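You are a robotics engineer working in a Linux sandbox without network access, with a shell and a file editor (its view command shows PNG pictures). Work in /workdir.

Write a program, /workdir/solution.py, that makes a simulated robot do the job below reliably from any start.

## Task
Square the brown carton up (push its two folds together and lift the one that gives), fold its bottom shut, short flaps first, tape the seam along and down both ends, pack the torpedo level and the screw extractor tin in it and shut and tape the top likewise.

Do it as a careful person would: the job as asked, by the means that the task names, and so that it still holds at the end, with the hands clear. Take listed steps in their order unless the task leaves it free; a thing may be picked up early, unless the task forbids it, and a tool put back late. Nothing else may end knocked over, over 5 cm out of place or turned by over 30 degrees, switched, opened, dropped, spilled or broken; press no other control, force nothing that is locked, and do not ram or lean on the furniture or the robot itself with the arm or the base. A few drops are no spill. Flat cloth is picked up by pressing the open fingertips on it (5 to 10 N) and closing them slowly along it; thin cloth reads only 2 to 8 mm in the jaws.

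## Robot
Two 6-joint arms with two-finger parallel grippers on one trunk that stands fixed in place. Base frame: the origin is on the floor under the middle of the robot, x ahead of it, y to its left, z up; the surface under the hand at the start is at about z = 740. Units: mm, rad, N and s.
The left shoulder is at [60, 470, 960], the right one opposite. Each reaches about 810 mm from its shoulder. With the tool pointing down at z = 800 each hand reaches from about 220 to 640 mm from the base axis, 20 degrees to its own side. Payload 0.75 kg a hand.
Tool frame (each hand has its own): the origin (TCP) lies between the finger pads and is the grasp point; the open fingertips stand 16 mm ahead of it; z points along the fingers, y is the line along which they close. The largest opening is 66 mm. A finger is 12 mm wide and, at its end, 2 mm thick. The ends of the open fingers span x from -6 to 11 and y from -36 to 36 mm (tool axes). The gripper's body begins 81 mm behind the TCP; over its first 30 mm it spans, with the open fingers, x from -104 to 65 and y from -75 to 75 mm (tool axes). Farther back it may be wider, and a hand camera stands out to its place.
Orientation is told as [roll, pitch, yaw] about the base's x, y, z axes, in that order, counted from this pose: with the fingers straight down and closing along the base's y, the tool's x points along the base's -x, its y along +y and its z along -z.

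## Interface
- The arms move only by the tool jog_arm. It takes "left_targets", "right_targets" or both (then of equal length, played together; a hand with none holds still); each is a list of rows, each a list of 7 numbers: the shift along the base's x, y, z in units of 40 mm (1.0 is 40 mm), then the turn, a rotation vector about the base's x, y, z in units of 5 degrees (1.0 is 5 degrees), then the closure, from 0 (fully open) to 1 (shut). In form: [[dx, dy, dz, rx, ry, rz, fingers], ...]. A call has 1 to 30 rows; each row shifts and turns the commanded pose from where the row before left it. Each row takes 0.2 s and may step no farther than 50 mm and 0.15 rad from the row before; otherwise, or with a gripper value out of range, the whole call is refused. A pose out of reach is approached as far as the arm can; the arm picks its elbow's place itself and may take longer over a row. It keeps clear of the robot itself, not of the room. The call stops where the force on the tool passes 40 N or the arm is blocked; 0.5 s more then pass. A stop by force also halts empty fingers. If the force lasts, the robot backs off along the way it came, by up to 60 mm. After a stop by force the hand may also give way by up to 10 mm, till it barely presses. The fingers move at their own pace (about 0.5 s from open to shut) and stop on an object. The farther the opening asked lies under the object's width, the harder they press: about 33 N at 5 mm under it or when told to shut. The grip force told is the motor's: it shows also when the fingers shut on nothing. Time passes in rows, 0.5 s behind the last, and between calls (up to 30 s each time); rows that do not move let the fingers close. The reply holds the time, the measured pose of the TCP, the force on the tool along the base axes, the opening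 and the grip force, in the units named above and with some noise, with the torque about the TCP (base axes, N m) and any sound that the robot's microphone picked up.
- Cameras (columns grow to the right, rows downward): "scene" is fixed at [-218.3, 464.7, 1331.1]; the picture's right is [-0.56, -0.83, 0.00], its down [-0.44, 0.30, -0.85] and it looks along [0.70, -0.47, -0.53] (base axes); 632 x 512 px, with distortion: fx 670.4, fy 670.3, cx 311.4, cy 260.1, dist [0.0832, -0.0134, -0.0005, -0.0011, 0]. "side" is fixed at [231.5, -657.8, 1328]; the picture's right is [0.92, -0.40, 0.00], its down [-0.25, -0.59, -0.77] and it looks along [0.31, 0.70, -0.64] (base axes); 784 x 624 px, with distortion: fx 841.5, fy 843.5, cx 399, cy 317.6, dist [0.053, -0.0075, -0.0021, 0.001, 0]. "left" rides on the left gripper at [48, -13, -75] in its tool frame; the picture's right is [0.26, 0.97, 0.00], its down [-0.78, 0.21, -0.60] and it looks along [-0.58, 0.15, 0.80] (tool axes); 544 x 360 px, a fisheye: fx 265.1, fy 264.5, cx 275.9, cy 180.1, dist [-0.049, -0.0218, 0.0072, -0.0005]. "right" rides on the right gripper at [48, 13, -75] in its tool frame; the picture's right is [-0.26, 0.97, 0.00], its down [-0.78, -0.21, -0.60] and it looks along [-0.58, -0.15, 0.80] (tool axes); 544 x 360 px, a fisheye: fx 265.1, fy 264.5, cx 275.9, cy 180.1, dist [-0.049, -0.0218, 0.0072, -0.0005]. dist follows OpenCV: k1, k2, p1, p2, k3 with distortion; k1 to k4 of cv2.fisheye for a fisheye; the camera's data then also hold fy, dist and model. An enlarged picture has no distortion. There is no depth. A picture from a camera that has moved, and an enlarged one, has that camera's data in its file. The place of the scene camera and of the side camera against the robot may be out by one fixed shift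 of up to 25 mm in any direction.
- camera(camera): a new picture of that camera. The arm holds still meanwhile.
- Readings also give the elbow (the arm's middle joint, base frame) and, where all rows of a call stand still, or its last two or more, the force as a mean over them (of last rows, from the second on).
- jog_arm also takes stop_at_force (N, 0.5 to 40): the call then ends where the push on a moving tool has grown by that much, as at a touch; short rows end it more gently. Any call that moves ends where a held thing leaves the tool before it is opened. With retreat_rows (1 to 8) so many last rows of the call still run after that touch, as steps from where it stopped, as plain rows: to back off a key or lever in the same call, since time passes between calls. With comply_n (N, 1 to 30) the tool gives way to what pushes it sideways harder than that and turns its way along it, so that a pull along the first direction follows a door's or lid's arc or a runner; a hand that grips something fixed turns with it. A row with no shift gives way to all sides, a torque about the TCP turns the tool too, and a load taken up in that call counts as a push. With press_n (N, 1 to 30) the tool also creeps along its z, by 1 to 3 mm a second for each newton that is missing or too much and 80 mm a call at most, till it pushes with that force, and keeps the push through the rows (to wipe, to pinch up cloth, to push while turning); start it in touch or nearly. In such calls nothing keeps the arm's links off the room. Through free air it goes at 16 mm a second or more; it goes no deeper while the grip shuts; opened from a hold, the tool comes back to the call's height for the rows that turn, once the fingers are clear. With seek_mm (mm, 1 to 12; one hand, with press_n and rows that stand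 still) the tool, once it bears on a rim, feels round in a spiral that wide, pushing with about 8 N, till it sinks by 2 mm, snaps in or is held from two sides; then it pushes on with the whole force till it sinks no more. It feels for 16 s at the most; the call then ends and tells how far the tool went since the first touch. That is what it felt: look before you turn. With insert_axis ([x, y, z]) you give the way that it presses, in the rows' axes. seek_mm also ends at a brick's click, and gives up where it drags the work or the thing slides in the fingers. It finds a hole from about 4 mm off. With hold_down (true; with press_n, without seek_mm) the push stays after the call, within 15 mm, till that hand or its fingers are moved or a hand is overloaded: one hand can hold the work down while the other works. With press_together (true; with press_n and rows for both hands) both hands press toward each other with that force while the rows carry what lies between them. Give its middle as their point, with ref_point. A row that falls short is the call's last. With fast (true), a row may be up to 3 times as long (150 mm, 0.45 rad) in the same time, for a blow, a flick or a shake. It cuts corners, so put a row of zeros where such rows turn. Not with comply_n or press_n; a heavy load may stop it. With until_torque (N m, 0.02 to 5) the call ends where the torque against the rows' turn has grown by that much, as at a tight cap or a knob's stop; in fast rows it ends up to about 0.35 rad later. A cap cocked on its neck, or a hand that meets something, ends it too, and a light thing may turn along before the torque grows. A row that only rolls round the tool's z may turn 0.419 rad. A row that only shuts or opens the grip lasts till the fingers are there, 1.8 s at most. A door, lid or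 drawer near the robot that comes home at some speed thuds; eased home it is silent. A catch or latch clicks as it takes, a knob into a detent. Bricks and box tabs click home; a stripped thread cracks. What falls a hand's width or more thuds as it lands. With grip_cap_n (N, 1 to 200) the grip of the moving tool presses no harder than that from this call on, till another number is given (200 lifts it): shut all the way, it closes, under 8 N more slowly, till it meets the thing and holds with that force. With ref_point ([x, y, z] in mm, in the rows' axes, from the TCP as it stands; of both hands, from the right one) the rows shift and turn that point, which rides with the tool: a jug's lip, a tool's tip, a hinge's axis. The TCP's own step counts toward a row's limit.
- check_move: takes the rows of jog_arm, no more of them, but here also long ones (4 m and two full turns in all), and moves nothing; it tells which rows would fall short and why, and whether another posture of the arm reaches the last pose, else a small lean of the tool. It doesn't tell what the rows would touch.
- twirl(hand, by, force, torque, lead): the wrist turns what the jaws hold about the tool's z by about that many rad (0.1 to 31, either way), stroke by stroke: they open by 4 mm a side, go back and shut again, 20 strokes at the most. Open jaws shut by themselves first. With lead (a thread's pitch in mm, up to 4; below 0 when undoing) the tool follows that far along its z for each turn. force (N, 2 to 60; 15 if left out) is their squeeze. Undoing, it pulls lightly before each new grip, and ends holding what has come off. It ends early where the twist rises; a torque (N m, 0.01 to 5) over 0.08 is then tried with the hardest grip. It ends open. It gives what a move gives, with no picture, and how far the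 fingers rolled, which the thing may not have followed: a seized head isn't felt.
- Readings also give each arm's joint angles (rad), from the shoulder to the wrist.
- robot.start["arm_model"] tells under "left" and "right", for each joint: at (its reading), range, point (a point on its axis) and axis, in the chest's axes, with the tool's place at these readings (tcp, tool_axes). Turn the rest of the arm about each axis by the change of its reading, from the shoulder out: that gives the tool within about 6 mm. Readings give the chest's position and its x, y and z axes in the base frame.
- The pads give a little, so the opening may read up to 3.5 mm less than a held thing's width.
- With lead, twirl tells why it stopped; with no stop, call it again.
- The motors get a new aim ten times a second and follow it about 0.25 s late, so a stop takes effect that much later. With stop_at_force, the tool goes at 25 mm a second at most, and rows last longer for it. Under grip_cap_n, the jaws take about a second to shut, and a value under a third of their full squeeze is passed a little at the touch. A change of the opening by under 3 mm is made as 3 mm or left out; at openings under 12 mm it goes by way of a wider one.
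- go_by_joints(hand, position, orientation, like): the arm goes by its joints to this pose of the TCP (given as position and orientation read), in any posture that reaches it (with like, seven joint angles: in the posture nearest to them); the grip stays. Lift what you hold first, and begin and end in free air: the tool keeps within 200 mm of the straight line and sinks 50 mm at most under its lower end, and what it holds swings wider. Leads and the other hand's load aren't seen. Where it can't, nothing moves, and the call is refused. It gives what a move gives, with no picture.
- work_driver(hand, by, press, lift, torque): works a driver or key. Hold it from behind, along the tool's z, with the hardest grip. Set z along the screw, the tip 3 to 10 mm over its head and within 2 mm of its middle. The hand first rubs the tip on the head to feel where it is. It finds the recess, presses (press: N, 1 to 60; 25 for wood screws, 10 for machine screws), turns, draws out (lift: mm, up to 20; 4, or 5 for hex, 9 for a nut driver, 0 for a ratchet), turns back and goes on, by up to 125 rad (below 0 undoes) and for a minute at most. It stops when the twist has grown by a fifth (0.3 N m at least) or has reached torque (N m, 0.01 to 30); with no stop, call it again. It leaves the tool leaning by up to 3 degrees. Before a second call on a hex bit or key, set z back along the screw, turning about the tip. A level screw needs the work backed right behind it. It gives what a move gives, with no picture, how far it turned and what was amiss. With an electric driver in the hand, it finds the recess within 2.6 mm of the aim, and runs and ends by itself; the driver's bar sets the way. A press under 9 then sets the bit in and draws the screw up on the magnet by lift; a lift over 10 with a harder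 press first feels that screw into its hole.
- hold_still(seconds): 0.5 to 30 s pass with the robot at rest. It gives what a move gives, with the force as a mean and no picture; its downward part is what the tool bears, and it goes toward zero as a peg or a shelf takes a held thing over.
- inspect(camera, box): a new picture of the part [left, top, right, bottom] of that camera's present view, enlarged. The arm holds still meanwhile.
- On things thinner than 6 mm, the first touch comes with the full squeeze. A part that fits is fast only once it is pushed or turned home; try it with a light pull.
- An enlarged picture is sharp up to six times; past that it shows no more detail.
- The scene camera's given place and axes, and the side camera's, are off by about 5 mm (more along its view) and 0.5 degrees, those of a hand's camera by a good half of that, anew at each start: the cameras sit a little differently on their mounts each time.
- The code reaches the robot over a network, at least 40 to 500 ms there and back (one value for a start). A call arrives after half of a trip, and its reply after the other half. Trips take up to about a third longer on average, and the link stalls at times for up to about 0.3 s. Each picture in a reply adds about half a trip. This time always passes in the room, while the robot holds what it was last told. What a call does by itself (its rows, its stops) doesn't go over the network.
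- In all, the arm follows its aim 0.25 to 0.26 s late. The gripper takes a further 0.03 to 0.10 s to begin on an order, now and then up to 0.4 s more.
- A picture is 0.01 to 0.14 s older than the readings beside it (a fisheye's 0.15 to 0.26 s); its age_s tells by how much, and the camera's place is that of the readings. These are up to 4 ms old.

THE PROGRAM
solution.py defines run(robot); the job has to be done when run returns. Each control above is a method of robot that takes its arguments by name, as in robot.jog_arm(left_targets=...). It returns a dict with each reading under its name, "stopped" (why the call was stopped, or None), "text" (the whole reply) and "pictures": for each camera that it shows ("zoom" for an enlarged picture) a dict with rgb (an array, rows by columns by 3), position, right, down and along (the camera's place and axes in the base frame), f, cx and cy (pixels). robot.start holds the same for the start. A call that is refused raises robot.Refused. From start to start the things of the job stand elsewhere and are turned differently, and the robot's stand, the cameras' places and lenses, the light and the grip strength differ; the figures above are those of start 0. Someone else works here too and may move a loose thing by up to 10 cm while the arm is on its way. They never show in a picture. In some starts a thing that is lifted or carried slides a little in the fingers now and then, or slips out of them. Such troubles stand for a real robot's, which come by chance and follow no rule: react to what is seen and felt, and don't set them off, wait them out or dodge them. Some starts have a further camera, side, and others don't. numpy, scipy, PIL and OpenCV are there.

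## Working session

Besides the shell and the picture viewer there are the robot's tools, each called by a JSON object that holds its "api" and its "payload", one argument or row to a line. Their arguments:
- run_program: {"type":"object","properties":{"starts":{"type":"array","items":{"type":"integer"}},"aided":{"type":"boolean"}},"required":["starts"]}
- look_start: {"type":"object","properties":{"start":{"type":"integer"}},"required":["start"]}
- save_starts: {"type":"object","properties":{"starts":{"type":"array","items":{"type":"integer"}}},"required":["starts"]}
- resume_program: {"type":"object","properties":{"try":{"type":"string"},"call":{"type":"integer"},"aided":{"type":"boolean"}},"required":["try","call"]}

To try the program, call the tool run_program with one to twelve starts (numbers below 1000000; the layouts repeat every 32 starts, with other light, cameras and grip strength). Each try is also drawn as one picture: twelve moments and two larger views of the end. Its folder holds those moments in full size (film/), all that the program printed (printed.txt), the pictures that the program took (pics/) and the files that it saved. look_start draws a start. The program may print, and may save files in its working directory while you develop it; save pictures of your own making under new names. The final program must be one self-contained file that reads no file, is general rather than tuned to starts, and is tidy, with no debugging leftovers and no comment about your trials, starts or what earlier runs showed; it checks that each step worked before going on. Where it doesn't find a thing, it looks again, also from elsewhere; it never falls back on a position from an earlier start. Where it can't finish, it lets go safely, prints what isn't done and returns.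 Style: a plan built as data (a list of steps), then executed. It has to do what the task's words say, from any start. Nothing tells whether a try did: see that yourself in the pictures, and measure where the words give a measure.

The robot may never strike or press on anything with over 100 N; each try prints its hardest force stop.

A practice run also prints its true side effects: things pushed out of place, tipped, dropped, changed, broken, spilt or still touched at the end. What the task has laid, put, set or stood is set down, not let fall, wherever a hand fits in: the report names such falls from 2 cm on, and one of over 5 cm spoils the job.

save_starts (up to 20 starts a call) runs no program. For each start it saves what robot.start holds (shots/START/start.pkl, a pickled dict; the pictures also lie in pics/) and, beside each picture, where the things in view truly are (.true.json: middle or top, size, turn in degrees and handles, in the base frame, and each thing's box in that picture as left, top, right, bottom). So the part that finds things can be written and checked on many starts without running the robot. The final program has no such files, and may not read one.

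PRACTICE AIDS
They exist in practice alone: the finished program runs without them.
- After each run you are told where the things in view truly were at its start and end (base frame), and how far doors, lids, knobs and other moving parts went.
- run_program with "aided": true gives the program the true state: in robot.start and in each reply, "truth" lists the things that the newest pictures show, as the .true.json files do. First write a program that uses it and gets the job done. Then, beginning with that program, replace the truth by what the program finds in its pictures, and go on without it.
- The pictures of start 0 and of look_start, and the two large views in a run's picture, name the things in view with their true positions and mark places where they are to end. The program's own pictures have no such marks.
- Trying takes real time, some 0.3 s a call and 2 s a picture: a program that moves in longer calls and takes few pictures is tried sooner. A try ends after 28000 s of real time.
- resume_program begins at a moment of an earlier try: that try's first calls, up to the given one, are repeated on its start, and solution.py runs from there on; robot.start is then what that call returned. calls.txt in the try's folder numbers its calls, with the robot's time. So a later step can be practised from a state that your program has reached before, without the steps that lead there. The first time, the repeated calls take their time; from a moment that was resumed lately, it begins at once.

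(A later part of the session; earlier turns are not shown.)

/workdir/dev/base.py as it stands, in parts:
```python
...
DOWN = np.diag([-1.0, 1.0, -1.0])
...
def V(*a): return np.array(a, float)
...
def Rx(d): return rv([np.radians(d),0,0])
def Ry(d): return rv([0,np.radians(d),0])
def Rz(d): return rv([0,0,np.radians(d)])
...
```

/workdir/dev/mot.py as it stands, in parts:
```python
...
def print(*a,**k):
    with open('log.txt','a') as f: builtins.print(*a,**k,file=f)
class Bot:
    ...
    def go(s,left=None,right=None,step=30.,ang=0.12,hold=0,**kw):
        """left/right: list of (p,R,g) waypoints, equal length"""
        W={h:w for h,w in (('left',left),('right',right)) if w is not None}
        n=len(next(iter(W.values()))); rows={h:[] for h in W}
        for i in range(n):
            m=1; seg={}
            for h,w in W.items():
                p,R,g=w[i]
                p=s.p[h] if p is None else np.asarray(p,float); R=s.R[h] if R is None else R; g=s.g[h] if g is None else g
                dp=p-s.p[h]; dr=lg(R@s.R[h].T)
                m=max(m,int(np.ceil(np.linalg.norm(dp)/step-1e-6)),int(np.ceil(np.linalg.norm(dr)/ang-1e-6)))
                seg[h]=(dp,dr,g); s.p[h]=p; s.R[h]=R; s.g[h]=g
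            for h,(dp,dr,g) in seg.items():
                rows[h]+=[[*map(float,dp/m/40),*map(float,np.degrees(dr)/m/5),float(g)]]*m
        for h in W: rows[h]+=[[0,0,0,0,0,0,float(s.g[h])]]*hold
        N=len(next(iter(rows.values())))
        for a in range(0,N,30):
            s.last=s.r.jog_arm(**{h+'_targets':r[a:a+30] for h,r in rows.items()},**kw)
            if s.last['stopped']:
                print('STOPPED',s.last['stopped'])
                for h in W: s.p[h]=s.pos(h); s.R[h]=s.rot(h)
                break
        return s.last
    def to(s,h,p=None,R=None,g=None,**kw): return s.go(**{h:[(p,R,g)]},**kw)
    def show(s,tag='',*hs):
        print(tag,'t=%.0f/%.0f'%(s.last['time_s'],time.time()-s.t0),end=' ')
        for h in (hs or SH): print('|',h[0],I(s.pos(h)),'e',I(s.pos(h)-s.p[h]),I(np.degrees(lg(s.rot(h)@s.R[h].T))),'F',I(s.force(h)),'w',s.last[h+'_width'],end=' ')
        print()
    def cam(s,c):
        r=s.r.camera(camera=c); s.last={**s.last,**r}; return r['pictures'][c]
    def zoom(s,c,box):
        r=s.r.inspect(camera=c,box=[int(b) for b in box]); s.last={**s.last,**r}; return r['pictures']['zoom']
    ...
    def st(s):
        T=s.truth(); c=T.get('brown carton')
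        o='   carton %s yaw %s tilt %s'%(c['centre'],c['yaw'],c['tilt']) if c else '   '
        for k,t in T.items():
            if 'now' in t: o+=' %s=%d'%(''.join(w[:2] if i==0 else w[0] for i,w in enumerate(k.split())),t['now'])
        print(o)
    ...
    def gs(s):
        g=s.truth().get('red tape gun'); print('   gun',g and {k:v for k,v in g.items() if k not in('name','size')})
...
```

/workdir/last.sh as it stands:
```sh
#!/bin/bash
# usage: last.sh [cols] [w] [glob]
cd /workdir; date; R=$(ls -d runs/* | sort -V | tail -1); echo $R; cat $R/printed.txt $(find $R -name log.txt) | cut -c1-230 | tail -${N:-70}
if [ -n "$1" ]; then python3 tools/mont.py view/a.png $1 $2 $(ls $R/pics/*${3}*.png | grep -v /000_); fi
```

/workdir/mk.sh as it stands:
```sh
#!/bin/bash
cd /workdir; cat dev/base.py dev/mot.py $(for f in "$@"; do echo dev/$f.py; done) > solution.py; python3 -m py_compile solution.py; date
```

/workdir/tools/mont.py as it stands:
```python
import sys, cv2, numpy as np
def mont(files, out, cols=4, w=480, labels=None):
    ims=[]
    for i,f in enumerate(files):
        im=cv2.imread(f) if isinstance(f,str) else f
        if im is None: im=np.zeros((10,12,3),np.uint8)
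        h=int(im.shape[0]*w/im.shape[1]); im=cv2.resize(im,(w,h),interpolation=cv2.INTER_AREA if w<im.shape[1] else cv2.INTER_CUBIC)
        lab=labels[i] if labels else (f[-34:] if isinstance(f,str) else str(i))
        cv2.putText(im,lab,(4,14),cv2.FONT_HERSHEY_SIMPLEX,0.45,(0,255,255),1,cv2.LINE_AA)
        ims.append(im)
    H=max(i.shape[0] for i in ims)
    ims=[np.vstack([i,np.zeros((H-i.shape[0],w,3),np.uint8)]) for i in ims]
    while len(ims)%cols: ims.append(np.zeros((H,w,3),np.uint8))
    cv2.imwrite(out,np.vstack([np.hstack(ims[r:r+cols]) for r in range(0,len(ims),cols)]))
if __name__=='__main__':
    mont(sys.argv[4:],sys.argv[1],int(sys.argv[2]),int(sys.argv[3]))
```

View /workdir/view/a.png

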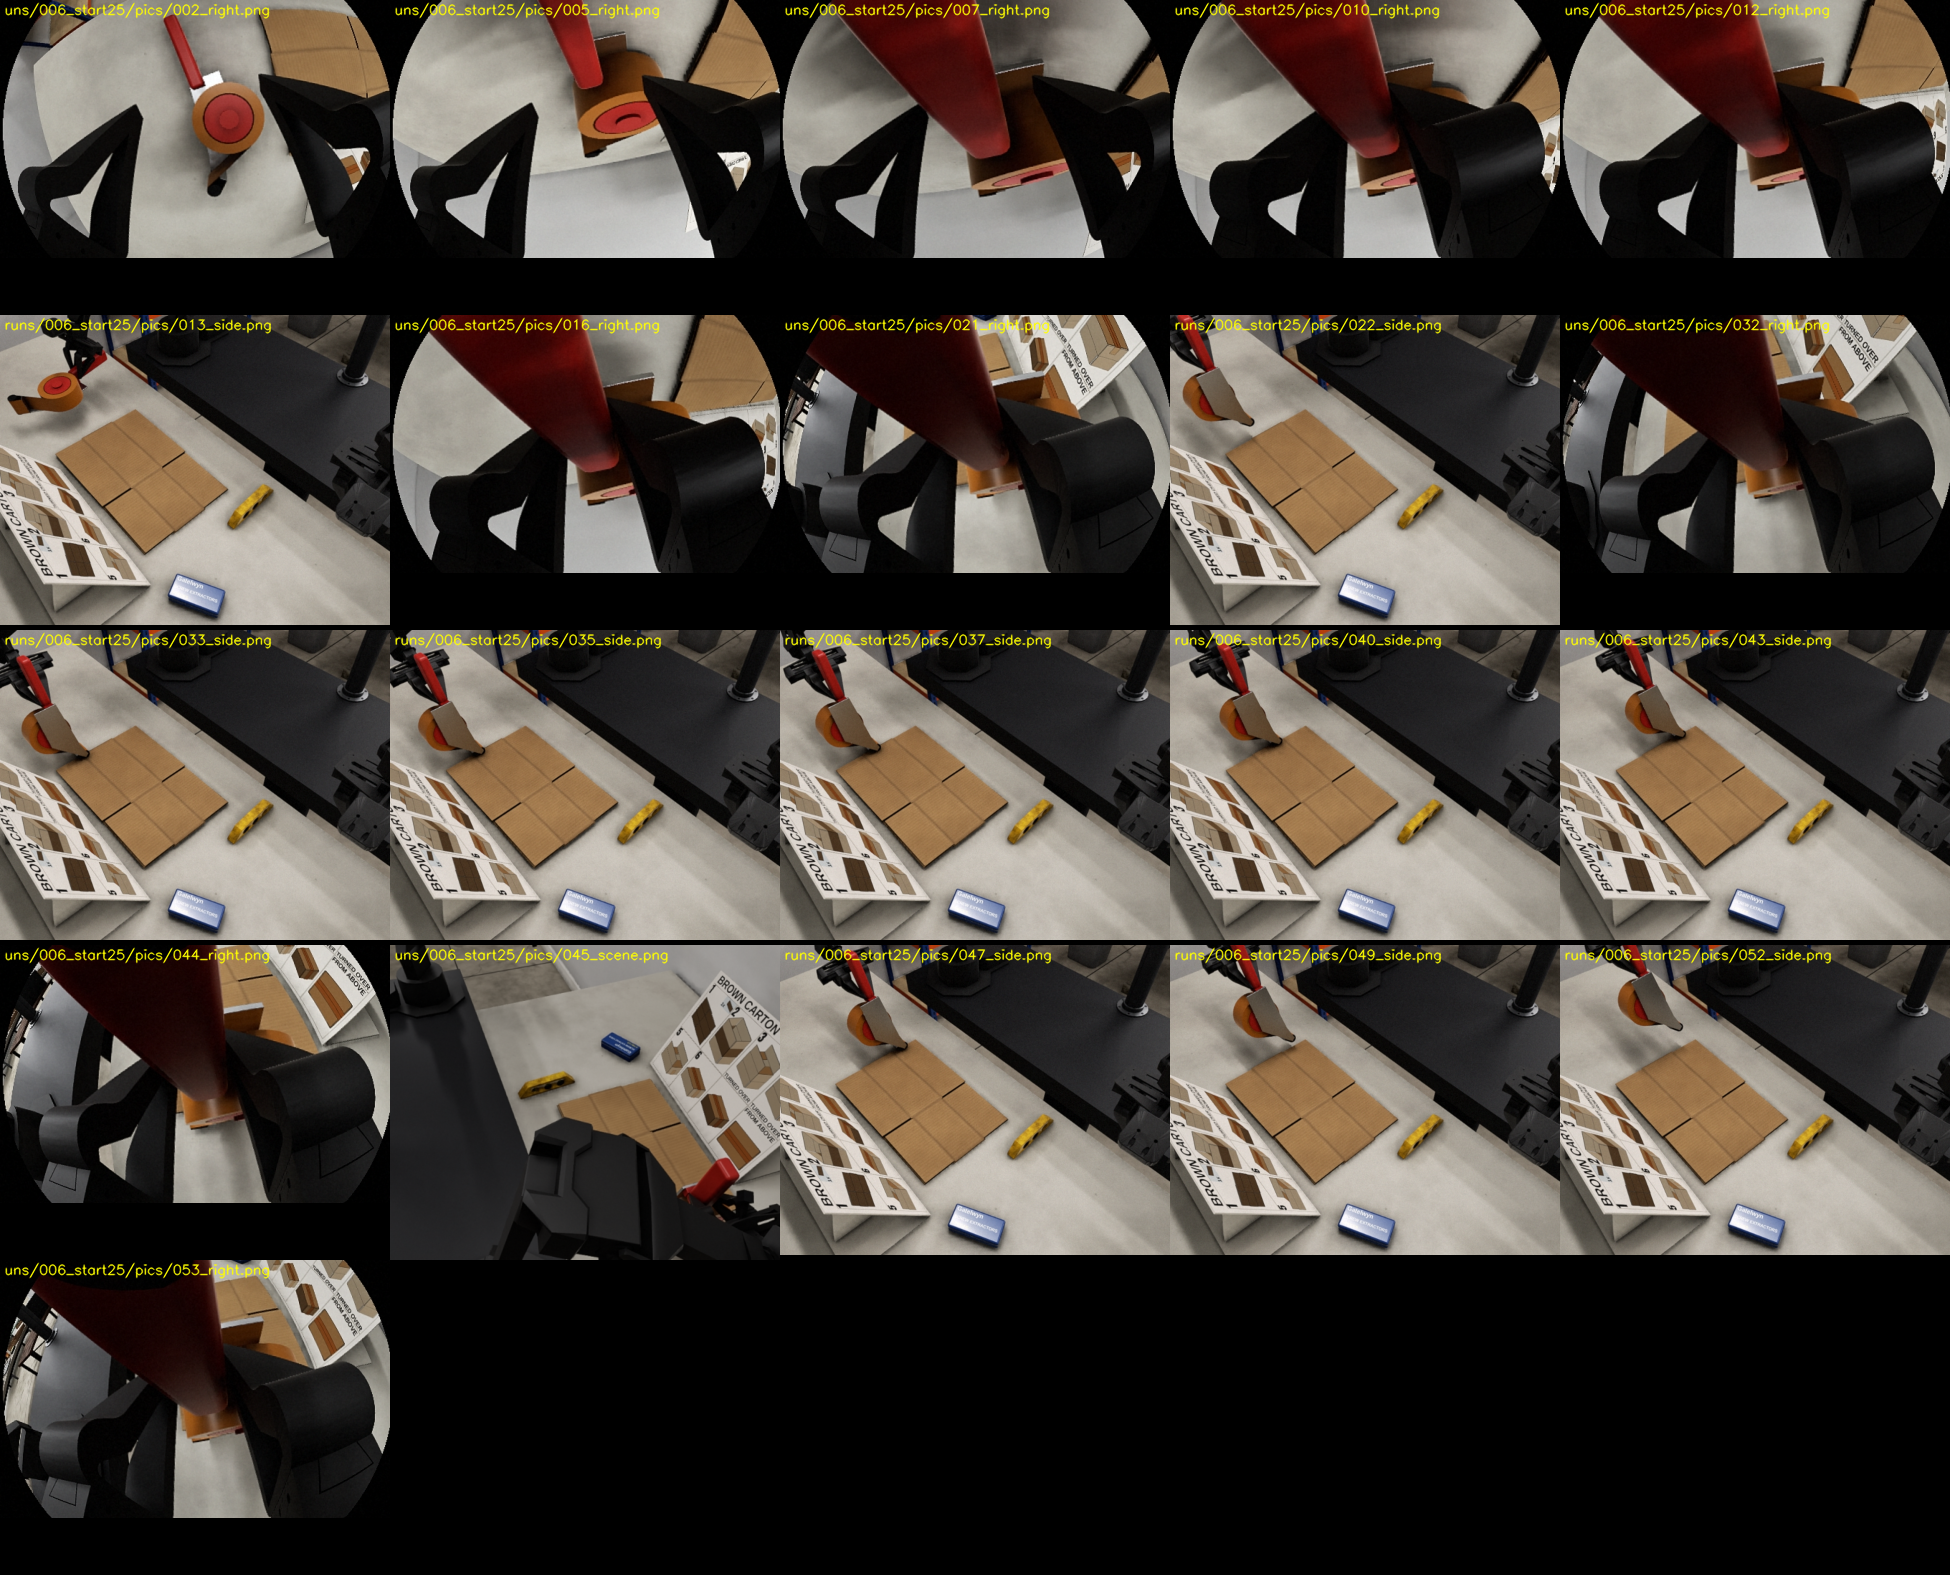

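```bash
cd /workdir; sed -n 12,22p runs/006_start25/calls.txt | tr '\n' ';'; cat > dev/e4.py <<'E'
def run(robot):
    b=Bot(robot); b.g['right']=1
    TG=Ry(-36)@DOWN; GP=V(-187,32,8)
    def gp(p,head,lean):
        Rg=Rz(head)@Rx(-lean)@np.column_stack([[0,0,-1],[0,-1,0],[-1,0,0]])
        return p+Rg@GP,Rg@TG
    RL=Rx(-30)@Rz(-90)@DOWN
    b.to('left',V(430,-20,850),RL);b.to('left',V(430,-30,752),RL,step=15)
    y=-310
    b.to('right',*gp(V(520,y,800),90,0),step=20); b.cam('side'); b.gs()
    for z in (775,766,760,755):
        b.to('right',*gp(V(520,y,z),90,0),step=10); b.show(z,'right')
    b.cam('left');b.cam('side');b.gs()
    for x in (500,460,420):
        b.to('right',*gp(V(x,y,755),90,0),step=5); b.show(x,'right'); b.cam('side'); b.gs()
    b.cam('left')
    for z in (785,810):
        b.to('right',*gp(V(400,y,z),90,0),step=5); b.show(z,'right'); b.cam('side'); b.gs();b.st()
    b.cam('left'); b.zoom('side',[100,180,400,420])
E
./mk.sh e4
```

```text
12 19.4 s hold_still;13 19.7 s camera;14 21.6 s jog_arm;15 28.4 s jog_arm;16 30.4 s jog_arm;17 30.7 s camera;18 31.2 s camera;19 33.0 s jog_arm;20 34.2 s jog_arm;21 35.2 s jog_arm;22 36.2 s jog_arm;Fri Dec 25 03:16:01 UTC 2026
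```

{"api": "resume_program", "payload": {
  "try": "006_start25",
  "call": 16,
  "aided": true
}}

```text
start 25: the program ran to its end; ended at 59 s after 23 calls; force stops 0; side effects: pa carton left is still touched; pa gun is still touched; picture: runs/007_start25/film.png
truly, at the start (base frame, mm): brown carton middle [433.0, -127.0, 742.0], turned -91.0 degrees; torpedo level middle [295.0, 68.0, 759.0], turned 3.0 degrees; brown carton inside top [388.0, -127.0, 828.0], turned -91.0 degrees; screw extractor tin middle [549.0, 141.0, 755.0], turned 117.0 degrees; brown carton back bottom flap middle [337.0, -296.0, 752.0], turned to 0.0 degrees (shut 90.0, open 0.0); brown carton back wall middle [431.0, -297.0, 752.0], turned to 178.0 degrees (shut 90.0, open 0.0); brown carton front bottom flap middle [339.0, -127.0, 742.0], turned to 0.0 degrees (shut 90.0, open 0.0); brown carton left bottom flap middle [343.0, -92.0, 749.0], turned to 0.0 degrees (shut 90.0, open 0.0); brown carton left wall middle [433.0, -92.0, 749.0], turned to 2.0 degrees (shut 90.0, open 0.0); brown carton right bottom flap middle [341.0, -332.0, 745.0], turned to -0.0 degrees (shut 90.0, open 0.0); brown carton right wall middle [431.0, -333.0, 745.0], turned to 2.0 degrees (shut 90.0, open 0.0); brown carton back top flap middle [525.0, -298.0, 752.0], turned to 0.0 degrees (shut 90.0, open 0.0); brown carton front top flap middle [527.0, -128.0, 742.0], turned to 0.0 degrees (shut 90.0, open 0.0); brown carton left top flap middle [523.0, -93.0, 749.0], turned to 0.0 degrees (shut 90.0, open 0.0); brown carton right top flap middle [521.0, -333.0, 745.0], turned to -0.0 degrees (shut 90.0, open 0.0); leaflet middle [690.0, -160.0, 873.0], turned -93.0 degrees
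truly, at the end (base frame, mm): brown carton middle [437.0, -135.0, 742.0], turned -92.0 degrees; torpedo level middle [295.0, 68.0, 759.0], turned 3.0 degrees; brown carton inside top [392.0, -134.0, 828.0], turned -92.0 degrees; screw extractor tin middle [549.0, 141.0, 755.0], turned 117.0 degrees; red tape gun middle [449.0, -313.0, 942.0], turned -165.0 degrees; brown carton left wall middle [438.0, -100.0, 749.0], turned to 2.0 degrees (shut 90.0, open 0.0); brown carton left bottom flap middle [348.0, -97.0, 749.0], turned to 0.0 degrees (shut 90.0, open 0.0); brown carton left top flap middle [528.0, -103.0, 748.0], turned to 0.0 degrees (shut 90.0, open 0.0); brown carton front bottom flap middle [343.0, -132.0, 742.0], turned to 0.0 degrees (shut 90.0, open 0.0); brown carton front top flap middle [530.0, -138.0, 742.0], turned to 0.1 degrees (shut 90.0, open 0.0); brown carton back wall middle [431.0, -305.0, 752.0], turned to 178.0 degrees (shut 90.0, open 0.0); brown carton right wall middle [430.0, -340.0, 745.0], turned to 2.0 degrees (shut 90.0, open 0.0); brown carton back top flap middle [525.0, -308.0, 751.0], turned to 0.4 degrees (shut 90.0, open 0.0); brown carton back bottom flap middle [338.0, -302.0, 752.0], turned to 0.0 degrees (shut 90.0, open 0.0); brown carton right top flap middle [520.0, -343.0, 745.0], turned to 0.0 degrees (shut 90.0, open 0.0); brown carton right bottom flap middle [340.0, -337.0, 745.0], turned to -0.0 degrees (shut 90.0, open 0.0)
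truly, parts that move: brown carton back bottom flap turns from 90 (shut) to 0 (open) degrees: 0 at the start, 0 to 0 on the way, 0 at the end; brown carton back wall turns from 90 (shut) to 0 (open) degrees: 178 at the start, 178 to 178 on the way, 178 at the end; brown carton front bottom flap turns from 90 (shut) to 0 (open) degrees: 0 at the start, 0 to 0 on the way, 0 at the end; brown carton left bottom flap turns from 90 (shut) to 0 (open) degrees: 0 at the start, 0 to 0 on the way, 0 at the end; brown carton left wall turns from 90 (shut) to 0 (open) degrees: 2 at the start, 2 to 2 on the way, 2 at the end; brown carton right bottom flap turns from 90 (shut) to 0 (open) degrees: -0 at the start, -0 to -0 on the way, -0 at the end; brown carton right wall turns from 90 (shut) to 0 (open) degrees: 2 at the start, 2 to 2 on the way, 2 at the end; brown carton back top flap turns from 90 (shut) to 0 (open) degrees: 0 at the start, 0 to 0.4 on the way, 0.4 at the end
```

```bash
cd /workdir; ./last.sh 4 480
```

```text
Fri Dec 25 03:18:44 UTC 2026
runs/007_start25
   gun {'centre': [569.0, -313.0, 941.0], 'yaw': 111.0, 'tilt': 91, 'foot_top_z': [787.0, 1095.0], 'handles': [[553.0, -315.0, 1034.0]]}
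775 t=40/16 | r (554 -318 965) e (2 0 3) (0 -1 0) F (2 0 2) w 21.6 
766 t=42/19 | r (553 -318 956) e (1 0 3) (0 -1 0) F (2 -2 2) w 21.6 
760 t=42/20 | r (553 -318 952) e (1 0 5) (0 -1 0) F (5 0 4) w 21.6 
755 t=44/22 | r (555 -317 951) e (3 1 9) (0 -1 0) F (3 -1 6) w 21.6 
   gun {'centre': [572.0, -313.0, 907.0], 'yaw': 64.0, 'tilt': 91, 'foot_top_z': [753.0, 1061.0], 'handles': [[554.0, -314.0, 1000.0]]}
500 t=46/29 | r (537 -314 950) e (5 4 8) (1 0 -1) F (15 -1 7) w 21.6 
   gun {'centre': [554.0, -310.0, 906.0], 'yaw': 129.0, 'tilt': 91, 'foot_top_z': [752.0, 1060.0], 'handles': [[537.0, -311.0, 1000.0]]}
460 t=49/36 | r (497 -314 950) e (5 4 8) (1 0 -1) F (13 0 7) w 21.6 
   gun {'centre': [514.0, -310.0, 906.0], 'yaw': 140.0, 'tilt': 90, 'foot_top_z': [752.0, 1061.0], 'handles': [[497.0, -311.0, 1000.0]]}
420 t=52/42 | r (457 -314 950) e (5 4 8) (1 0 -1) F (12 0 6) w 21.6 
   gun {'centre': [474.0, -310.0, 906.0], 'yaw': 149.0, 'tilt': 91, 'foot_top_z': [751.0, 1061.0], 'handles': [[458.0, -310.0, 1000.0]]}
785 t=55/50 | r (436 -316 965) e (4 2 -7) (0 1 0) F (13 0 -8) w 21.6 
   gun {'centre': [452.0, -313.0, 920.0], 'yaw': -159.0, 'tilt': 89, 'foot_top_z': [764.0, 1076.0], 'handles': [[437.0, -312.0, 1014.0]]}
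   carton [436.0, -135.0, 742.0] yaw -92.0 tilt 0 lew=2 lebf=0 letf=0 frbf=0 frtf=0 baw=178 riw=2 batf=0 babf=0 ritf=0 ribf=0
810 t=58/55 | r (433 -316 986) e (1 2 -11) (0 2 0) F (0 1 -13) w 21.6 
   gun {'centre': [448.0, -313.0, 941.0], 'yaw': -166.0, 'tilt': 89, 'foot_top_z': [785.0, 1098.0], 'handles': [[435.0, -312.0, 1036.0]]}
   carton [437.0, -135.0, 742.0] yaw -92.0 tilt 0 lew=2 lebf=0 letf=0 frbf=0 frtf=0 baw=178 riw=2 batf=0 babf=0 ritf=0 ribf=0
```

View /workdir/view/a.png

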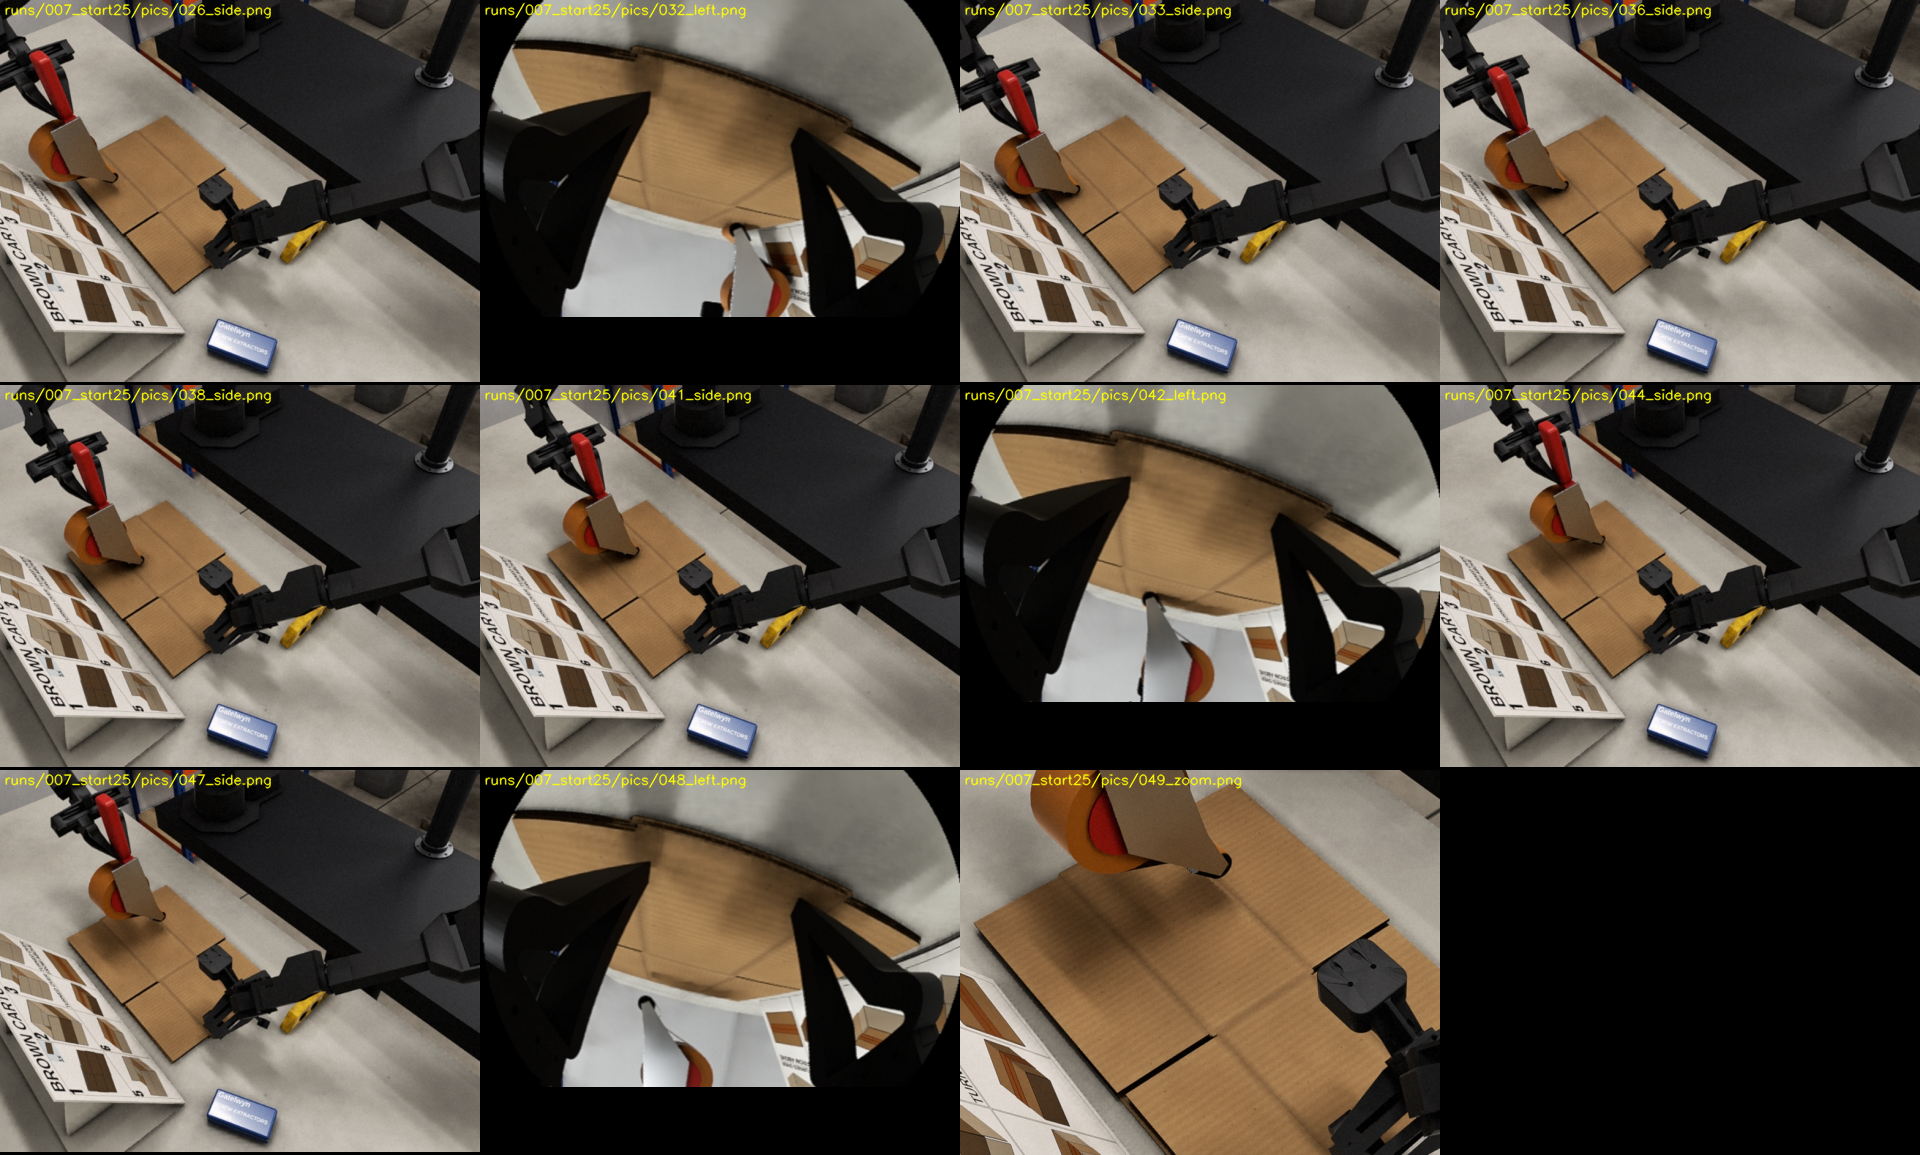

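```bash
cd /workdir; python3 - <<'E'
s=open('dev/mot.py').read()
s=s.replace("            if s.last['stopped']:","""            ex=[l for l in s.last['text'].split('\\n') if not l.startswith(('time_s','left_','right_','chest','left joints','right joints'))]
            if ex: print('   TEXT',ex)
            if s.last['stopped']:""")
open('dev/mot.py','w').write(s)
E
cat > dev/e4.py <<'E'
def run(robot):
    b=Bot(robot); b.g['right']=1
    TG=Ry(-36)@DOWN; GP=V(-187,32,8)
    def gp(p,head,lean):
        Rg=Rz(head)@Rx(-lean)@np.column_stack([[0,0,-1],[0,-1,0],[-1,0,0]])
        return p+Rg@GP,Rg@TG
    RL=Rx(-30)@Rz(-90)@DOWN
    b.to('left',V(430,-30,850),RL);b.to('left',V(430,-50,748),RL,step=15)
    y=-310
    for lean,x0,x1,z in ((0,470,400,742),(0,400,470,742),(40,520,440,748),(70,520,440,755),(-25,440,380,748)):
        b.to('right',*gp(V(x0,y,800),90,lean),step=20)
        b.to('right',*gp(V(x0,y,z),90,lean),step=10,hold=4); b.show(lean,'right');b.cam('side'); b.gs()
        b.to('right',*gp(V(x1,y,z),90,lean),step=5); b.show(lean,'right'); b.zoom('side',[100,180,400,420])
        b.to('right',*gp(V(x1,y,800),90,lean),step=10);  b.zoom('side',[100,180,400,420])
E
./mk.sh e4
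```

```text
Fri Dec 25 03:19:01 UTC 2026
```

{"api": "resume_program", "payload": {
  "try": "006_start25",
  "call": 16,
  "aided": true
}}

```text
start 25: the program ran to its end; ended at 96 s after 37 calls; force stops 0; side effects: pa carton left is still touched; pa gun is still touched; picture: runs/008_start25/film.png
truly, at the start (base frame, mm): brown carton middle [433.0, -127.0, 742.0], turned -91.0 degrees; torpedo level middle [295.0, 68.0, 759.0], turned 3.0 degrees; brown carton inside top [388.0, -127.0, 828.0], turned -91.0 degrees; screw extractor tin middle [549.0, 141.0, 755.0], turned 117.0 degrees; brown carton back bottom flap middle [337.0, -296.0, 752.0], turned to 0.0 degrees (shut 90.0, open 0.0); brown carton back wall middle [431.0, -297.0, 752.0], turned to 178.0 degrees (shut 90.0, open 0.0); brown carton front bottom flap middle [339.0, -127.0, 742.0], turned to 0.0 degrees (shut 90.0, open 0.0); brown carton left bottom flap middle [343.0, -92.0, 749.0], turned to 0.0 degrees (shut 90.0, open 0.0); brown carton left wall middle [433.0, -92.0, 749.0], turned to 2.0 degrees (shut 90.0, open 0.0); brown carton right bottom flap middle [341.0, -332.0, 745.0], turned to -0.0 degrees (shut 90.0, open 0.0); brown carton right wall middle [431.0, -333.0, 745.0], turned to 2.0 degrees (shut 90.0, open 0.0); brown carton back top flap middle [525.0, -298.0, 752.0], turned to 0.0 degrees (shut 90.0, open 0.0); brown carton front top flap middle [527.0, -128.0, 742.0], turned to 0.0 degrees (shut 90.0, open 0.0); brown carton left top flap middle [523.0, -93.0, 749.0], turned to 0.0 degrees (shut 90.0, open 0.0); brown carton right top flap middle [521.0, -333.0, 745.0], turned to -0.0 degrees (shut 90.0, open 0.0); leaflet middle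 [690.0, -160.0, 873.0], turned -93.0 degrees
truly, at the end (base frame, mm): brown carton middle [439.0, -140.0, 742.0], turned -92.0 degrees; torpedo level middle [295.0, 68.0, 759.0], turned 3.0 degrees; brown carton inside top [395.0, -139.0, 828.0], turned -92.0 degrees; screw extractor tin middle [549.0, 141.0, 755.0], turned 117.0 degrees; brown carton left wall middle [440.0, -105.0, 748.0], turned to 2.0 degrees (shut 90.0, open 0.0); red tape gun middle [503.0, -313.0, 890.0], turned -179.0 degrees; brown carton left bottom flap middle [350.0, -102.0, 748.0], turned to 0.0 degrees (shut 90.0, open 0.0); brown carton left top flap middle [530.0, -108.0, 748.0], turned to 0.0 degrees (shut 90.0, open 0.0); brown carton front bottom flap middle [345.0, -137.0, 742.0], turned to 0.1 degrees (shut 90.0, open 0.0); brown carton front top flap middle [533.0, -143.0, 742.0], turned to 0.1 degrees (shut 90.0, open 0.0); brown carton back top flap middle [528.0, -313.0, 751.0], turned to 0.4 degrees (shut 90.0, open 0.0); brown carton right top flap middle [523.0, -348.0, 745.0], turned to 0.0 degrees (shut 90.0, open 0.0); brown carton back wall middle [434.0, -310.0, 752.0], turned to 178.0 degrees (shut 90.0, open 0.0); brown carton right wall middle [433.0, -345.0, 745.0], turned to 2.0 degrees (shut 90.0, open 0.0); brown carton back bottom flap middle [340.0, -307.0, 752.0], turned to 0.0 degrees (shut 90.0, open 0.0); brown carton right bottom flap middle [343.0, -342.0, 745.0], turned to -0.0 degrees (shut 90.0, open 0.0)
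truly, parts that move: brown carton back bottom flap turns from 90 (shut) to 0 (open) degrees: 0 at the start, 0 to 0 on the way, 0 at the end; brown carton back wall turns from 90 (shut) to 0 (open) degrees: 178 at the start, 178 to 178 on the way, 178 at the end; brown carton front bottom flap turns from 90 (shut) to 0 (open) degrees: 0 at the start, 0 to 0.1 on the way, 0.1 at the end; brown carton left bottom flap turns from 90 (shut) to 0 (open) degrees: 0 at the start, 0 to 0 on the way, 0 at the end; brown carton left wall turns from 90 (shut) to 0 (open) degrees: 2 at the start, 2 to 2 on the way, 2 at the end; brown carton right bottom flap turns from 90 (shut) to 0 (open) degrees: -0 at the start, -0 to -0 on the way, -0 at the end; brown carton right wall turns from 90 (shut) to 0 (open) degrees: 2 at the start, 2 to 2 on the way, 2 at the end; brown carton back top flap turns from 90 (shut) to 0 (open) degrees: 0 at the start, 0 to 0.4 on the way, 0.4 at the end
```

```bash
cd /workdir; ./last.sh 5 380
```

```text
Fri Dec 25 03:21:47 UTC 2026
runs/008_start25
0 t=41/14 | r (507 -314 950) e (5 4 21) (2 -1 -1) F (3 -2 14) w 21.6 
   gun {'centre': [524.0, -311.0, 906.0], 'yaw': -171.0, 'tilt': 90, 'foot_top_z': [752.0, 1060.0], 'handles': [[508.0, -310.0, 1000.0]]}
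0 t=46/22 | r (441 -312 950) e (9 6 21) (2 -1 -2) F (11 0 16) w 21.6 
0 t=52/36 | r (438 -314 949) e (6 4 20) (2 -1 -1) F (4 -2 15) w 21.9 
   gun {'centre': [454.0, -311.0, 905.0], 'yaw': -139.0, 'tilt': 89, 'foot_top_z': [750.0, 1061.0], 'handles': [[439.0, -309.0, 999.0]]}
0 t=56/42 | r (502 -314 941) e (0 4 12) (2 1 -2) F (-13 0 8) w 23.5 
40 t=64/58 | r (428 -315 924) e (4 3 12) (0 -2 1) F (1 2 7) w 21.6 
   gun {'centre': [472.0, -311.0, 904.0], 'yaw': 0.0, 'tilt': 90, 'foot_top_z': [748.0, 1060.0], 'handles': [[397.0, -312.0, 962.0]]}
40 t=69/67 | r (350 -315 920) e (6 3 8) (0 -2 1) F (9 1 -2) w 21.9 
70 t=76/81 | r (355 -315 857) e (0 3 8) (0 0 1) F (-3 0 6) w 21.6 
   gun {'centre': [405.0, -312.0, 859.0], 'yaw': 0.0, 'tilt': 90, 'foot_top_z': [750.0, 969.0], 'handles': [[311.0, -312.0, 873.0]]}
   TEXT ["right hand out of reach, approached as far as the arm can: row 13 (row 13: the arm would meet the robot's body; short by 5.0 mm and 0.0 rad)"]
70 t=80/89 | r (301 -315 858) e (26 3 9) (0 0 1) F (8 -2 2) w 21.6 
-25 t=89/107 | r (571 -316 914) e (23 2 10) (0 0 -1) F (6 -2 7) w 21.9 
   gun {'centre': [567.0, -312.0, 868.0], 'yaw': -179.0, 'tilt': 89, 'foot_top_z': [703.0, 1034.0], 'handles': [[594.0, -311.0, 959.0]]}
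-25 t=93/114 | r (510 -314 898) e (22 4 -6) (1 3 -2) F (18 0 -2) w 23.0 
```

View /workdir/view/a.png

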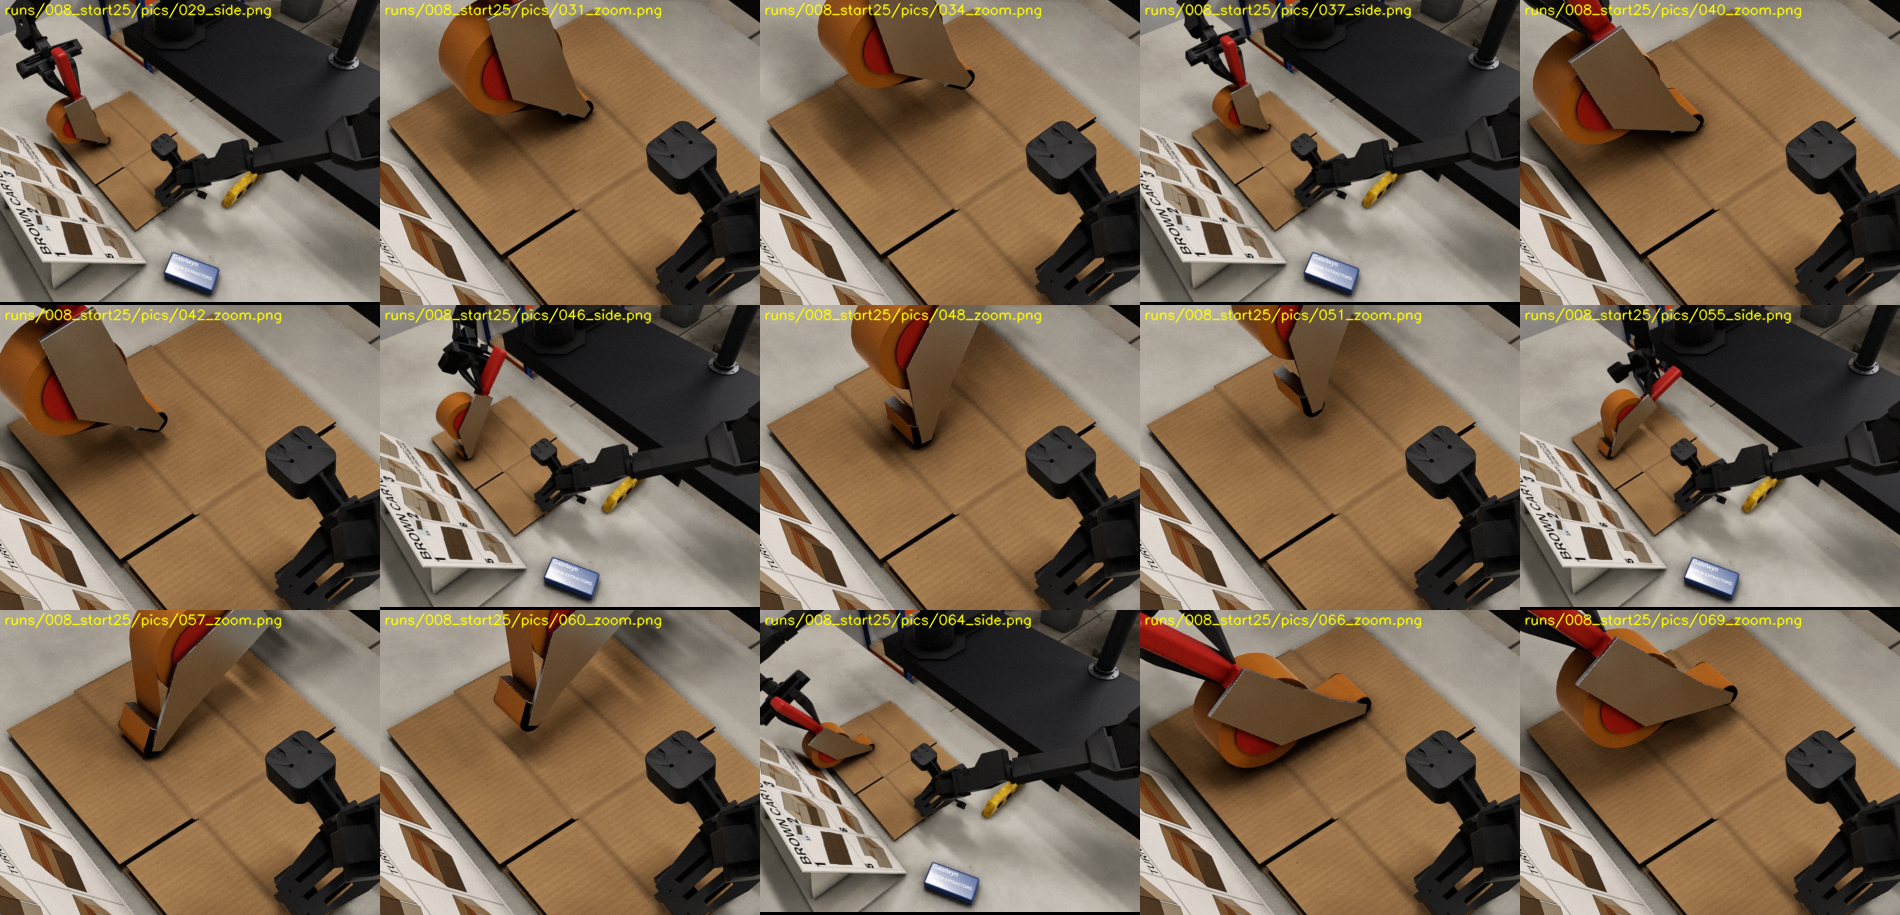

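```bash
cd /workdir; cat > dev/e4.py <<'E'
def run(robot):
    b=Bot(robot); b.g['right']=1
    TG=Ry(-36)@DOWN; GP=V(-187,32,8)
    def gp(p,head,lean):
        Rg=Rz(head)@Rx(-lean)@np.column_stack([[0,0,-1],[0,-1,0],[-1,0,0]])
        return p+Rg@GP,Rg@TG
    Z=[200,200,520,480]
    y=-92
    for lean,x0,x1,z in ((20,430,340,748),(20,510,430,748)):
        b.to('right',*gp(V(x0,y,800),90,lean),step=20)
        b.to('right',*gp(V(x0,y,z),90,lean),step=10,hold=4); b.show(lean,'right');b.zoom('side',Z); b.gs();b.st()
        b.to('right',*gp(V((x0+x1)/2,y,z),90,lean),step=5); b.show(lean,'right'); b.zoom('side',Z);b.st()
        b.to('right',*gp(V(x1,y,z),90,lean),step=5); b.show(lean,'right'); b.zoom('side',Z);b.st()
        b.to('right',*gp(V(x1,y,800),90,lean),step=10);  b.zoom('side',Z);b.st()
    b.to('right',*gp(V(480,-300,830),90,lean),step=20);  b.zoom('side',Z);b.st()
E
./mk.sh e4
```

```text
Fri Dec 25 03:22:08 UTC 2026
```

{"api": "resume_program", "payload": {
  "try": "006_start25",
  "call": 16,
  "aided": true
}}

```text
start 25: the program ran to its end; ended at 65 s after 20 calls; force stops 0; side effects: pa gun is still touched; picture: runs/009_start25/film.png
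truly, at the start (base frame, mm): brown carton middle [433.0, -127.0, 742.0], turned -91.0 degrees; torpedo level middle [295.0, 68.0, 759.0], turned 3.0 degrees; brown carton inside top [388.0, -127.0, 828.0], turned -91.0 degrees; screw extractor tin middle [549.0, 141.0, 755.0], turned 117.0 degrees; brown carton back bottom flap middle [337.0, -296.0, 752.0], turned to 0.0 degrees (shut 90.0, open 0.0); brown carton back wall middle [431.0, -297.0, 752.0], turned to 178.0 degrees (shut 90.0, open 0.0); brown carton front bottom flap middle [339.0, -127.0, 742.0], turned to 0.0 degrees (shut 90.0, open 0.0); brown carton left bottom flap middle [343.0, -92.0, 749.0], turned to 0.0 degrees (shut 90.0, open 0.0); brown carton left wall middle [433.0, -92.0, 749.0], turned to 2.0 degrees (shut 90.0, open 0.0); brown carton right bottom flap middle [341.0, -332.0, 745.0], turned to -0.0 degrees (shut 90.0, open 0.0); brown carton right wall middle [431.0, -333.0, 745.0], turned to 2.0 degrees (shut 90.0, open 0.0); brown carton back top flap middle [525.0, -298.0, 752.0], turned to 0.0 degrees (shut 90.0, open 0.0); brown carton front top flap middle [527.0, -128.0, 742.0], turned to 0.0 degrees (shut 90.0, open 0.0); brown carton left top flap middle [523.0, -93.0, 749.0], turned to 0.0 degrees (shut 90.0, open 0.0); brown carton right top flap middle [521.0, -333.0, 745.0], turned to -0.0 degrees (shut 90.0, open 0.0); leaflet middle [690.0, -160.0, 873.0], turned -93.0 degrees
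truly, at the end (base frame, mm): brown carton middle [433.0, -128.0, 742.0], turned -91.0 degrees; torpedo level middle [295.0, 68.0, 759.0], turned 3.0 degrees; brown carton inside top [388.0, -127.0, 828.0], turned -91.0 degrees; screw extractor tin middle [549.0, 141.0, 755.0], turned 117.0 degrees; red tape gun middle [478.0, -302.0, 973.0], turned 1.0 degrees; brown carton back wall middle [431.0, -297.0, 752.0], turned to 178.0 degrees (shut 90.0, open 0.0); brown carton right wall middle [431.0, -333.0, 745.0], turned to 2.0 degrees (shut 90.0, open 0.0); brown carton back top flap middle [525.0, -298.0, 752.0], turned to 0.0 degrees (shut 90.0, open 0.0); brown carton right top flap middle [521.0, -333.0, 745.0], turned to -0.0 degrees (shut 90.0, open 0.0); brown carton back bottom flap middle [337.0, -296.0, 752.0], turned to 0.0 degrees (shut 90.0, open 0.0); brown carton right bottom flap middle [341.0, -332.0, 745.0], turned to -0.0 degrees (shut 90.0, open 0.0); brown carton front top flap middle [526.0, -128.0, 742.0], turned to 0.0 degrees (shut 90.0, open 0.0); leaflet middle [690.0, -160.0, 873.0], turned -93.0 degrees; brown carton left wall middle [433.0, -92.0, 749.0], turned to 2.0 degrees (shut 90.0, open 0.0); brown carton front bottom flap middle [339.0, -127.0, 742.0], turned to 0.0 degrees (shut 90.0, open 0.0); brown carton left top flap middle [523.0, -93.0, 748.0], turned to 0.2 degrees (shut 90.0, open 0.0)
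truly, parts that move: brown carton back bottom flap turns from 90 (shut) to 0 (open) degrees: 0 at the start, 0 to 0 on the way, 0 at the end; brown carton back wall turns from 90 (shut) to 0 (open) degrees: 178 at the start, 178 to 178 on the way, 178 at the end; brown carton front bottom flap turns from 90 (shut) to 0 (open) degrees: 0 at the start, 0 to 0 on the way, 0 at the end; brown carton left bottom flap turns from 90 (shut) to 0 (open) degrees: 0 at the start, 0 to 0.3 on the way, 0.3 at the end; brown carton left wall turns from 90 (shut) to 0 (open) degrees: 2 at the start, 2 to 2 on the way, 2 at the end; brown carton right bottom flap turns from 90 (shut) to 0 (open) degrees: -0 at the start, -0 to -0 on the way, -0 at the end; brown carton right wall turns from 90 (shut) to 0 (open) degrees: 2 at the start, 2 to 2 on the way, 2 at the end; brown carton back top flap turns from 90 (shut) to 0 (open) degrees: 0 at the start, 0 to 0 on the way, 0 at the end
```

```bash
cd /workdir; ./last.sh 5 380
```

```text
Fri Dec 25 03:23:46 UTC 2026
runs/009_start25
20 t=38/10 | r (400 -98 948) e (4 2 13) (1 -2 0) F (1 1 6) w 21.6 
   gun {'centre': [433.0, -92.0, 913.0], 'yaw': 4.0, 'tilt': 91, 'foot_top_z': [746.0, 1079.0], 'handles': [[382.0, -94.0, 993.0]]}
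   carton [433.0, -127.0, 742.0] yaw -91.0 tilt 0 lew=2 lebf=0 frbf=0 letf=0 frtf=0 baw=178 babf=0 batf=0
20 t=41/16 | r (358 -97 946) e (7 3 11) (1 -3 1) F (10 5 4) w 21.6 
   carton [433.0, -127.0, 742.0] yaw -91.0 tilt 0 lebf=0 frbf=0 lew=2 letf=0 frtf=0 babf=0 baw=178 batf=0
20 t=44/22 | r (312 -96 946) e (6 4 11) (0 -3 1) F (8 6 5) w 21.6 
   carton [433.0, -127.0, 742.0] yaw -91.0 tilt 0 lebf=0 frbf=0 lew=2 babf=0 letf=0 frtf=0 baw=178 batf=0
   carton [433.0, -128.0, 742.0] yaw -91.0 tilt 0 lebf=0 frbf=0 lew=2 babf=0 letf=0 frtf=0 baw=178 batf=0
20 t=52/36 | r (479 -96 947) e (2 3 13) (1 -2 1) F (1 0 8) w 21.6 
   gun {'centre': [512.0, -91.0, 912.0], 'yaw': 3.0, 'tilt': 91, 'foot_top_z': [746.0, 1079.0], 'handles': [[460.0, -93.0, 992.0]]}
   carton [433.0, -127.0, 742.0] yaw -91.0 tilt 0 letf=0 lew=2 frtf=0 lebf=0 frbf=0 baw=178 batf=0 babf=0
20 t=55/41 | r (443 -97 946) e (7 3 11) (1 -3 1) F (11 5 6) w 21.6 
   carton [433.0, -128.0, 742.0] yaw -91.0 tilt 0 lew=2 letf=0 lebf=0 frtf=0 frbf=0 baw=178 batf=0 babf=0
20 t=58/48 | r (402 -97 946) e (6 3 11) (1 -3 1) F (10 6 5) w 21.6 
   carton [433.0, -128.0, 742.0] yaw -91.0 tilt 0 lew=2 lebf=0 frbf=0 letf=0 frtf=0 baw=178 babf=0 batf=0
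   carton [433.0, -128.0, 742.0] yaw -91.0 tilt 0 lew=2 lebf=0 frbf=0 letf=0 frtf=0 baw=178 babf=0 batf=0
   carton [433.0, -128.0, 742.0] yaw -91.0 tilt 0 baw=178 batf=0 babf=0 frtf=0 lew=2 frbf=0 letf=0 lebf=0
```

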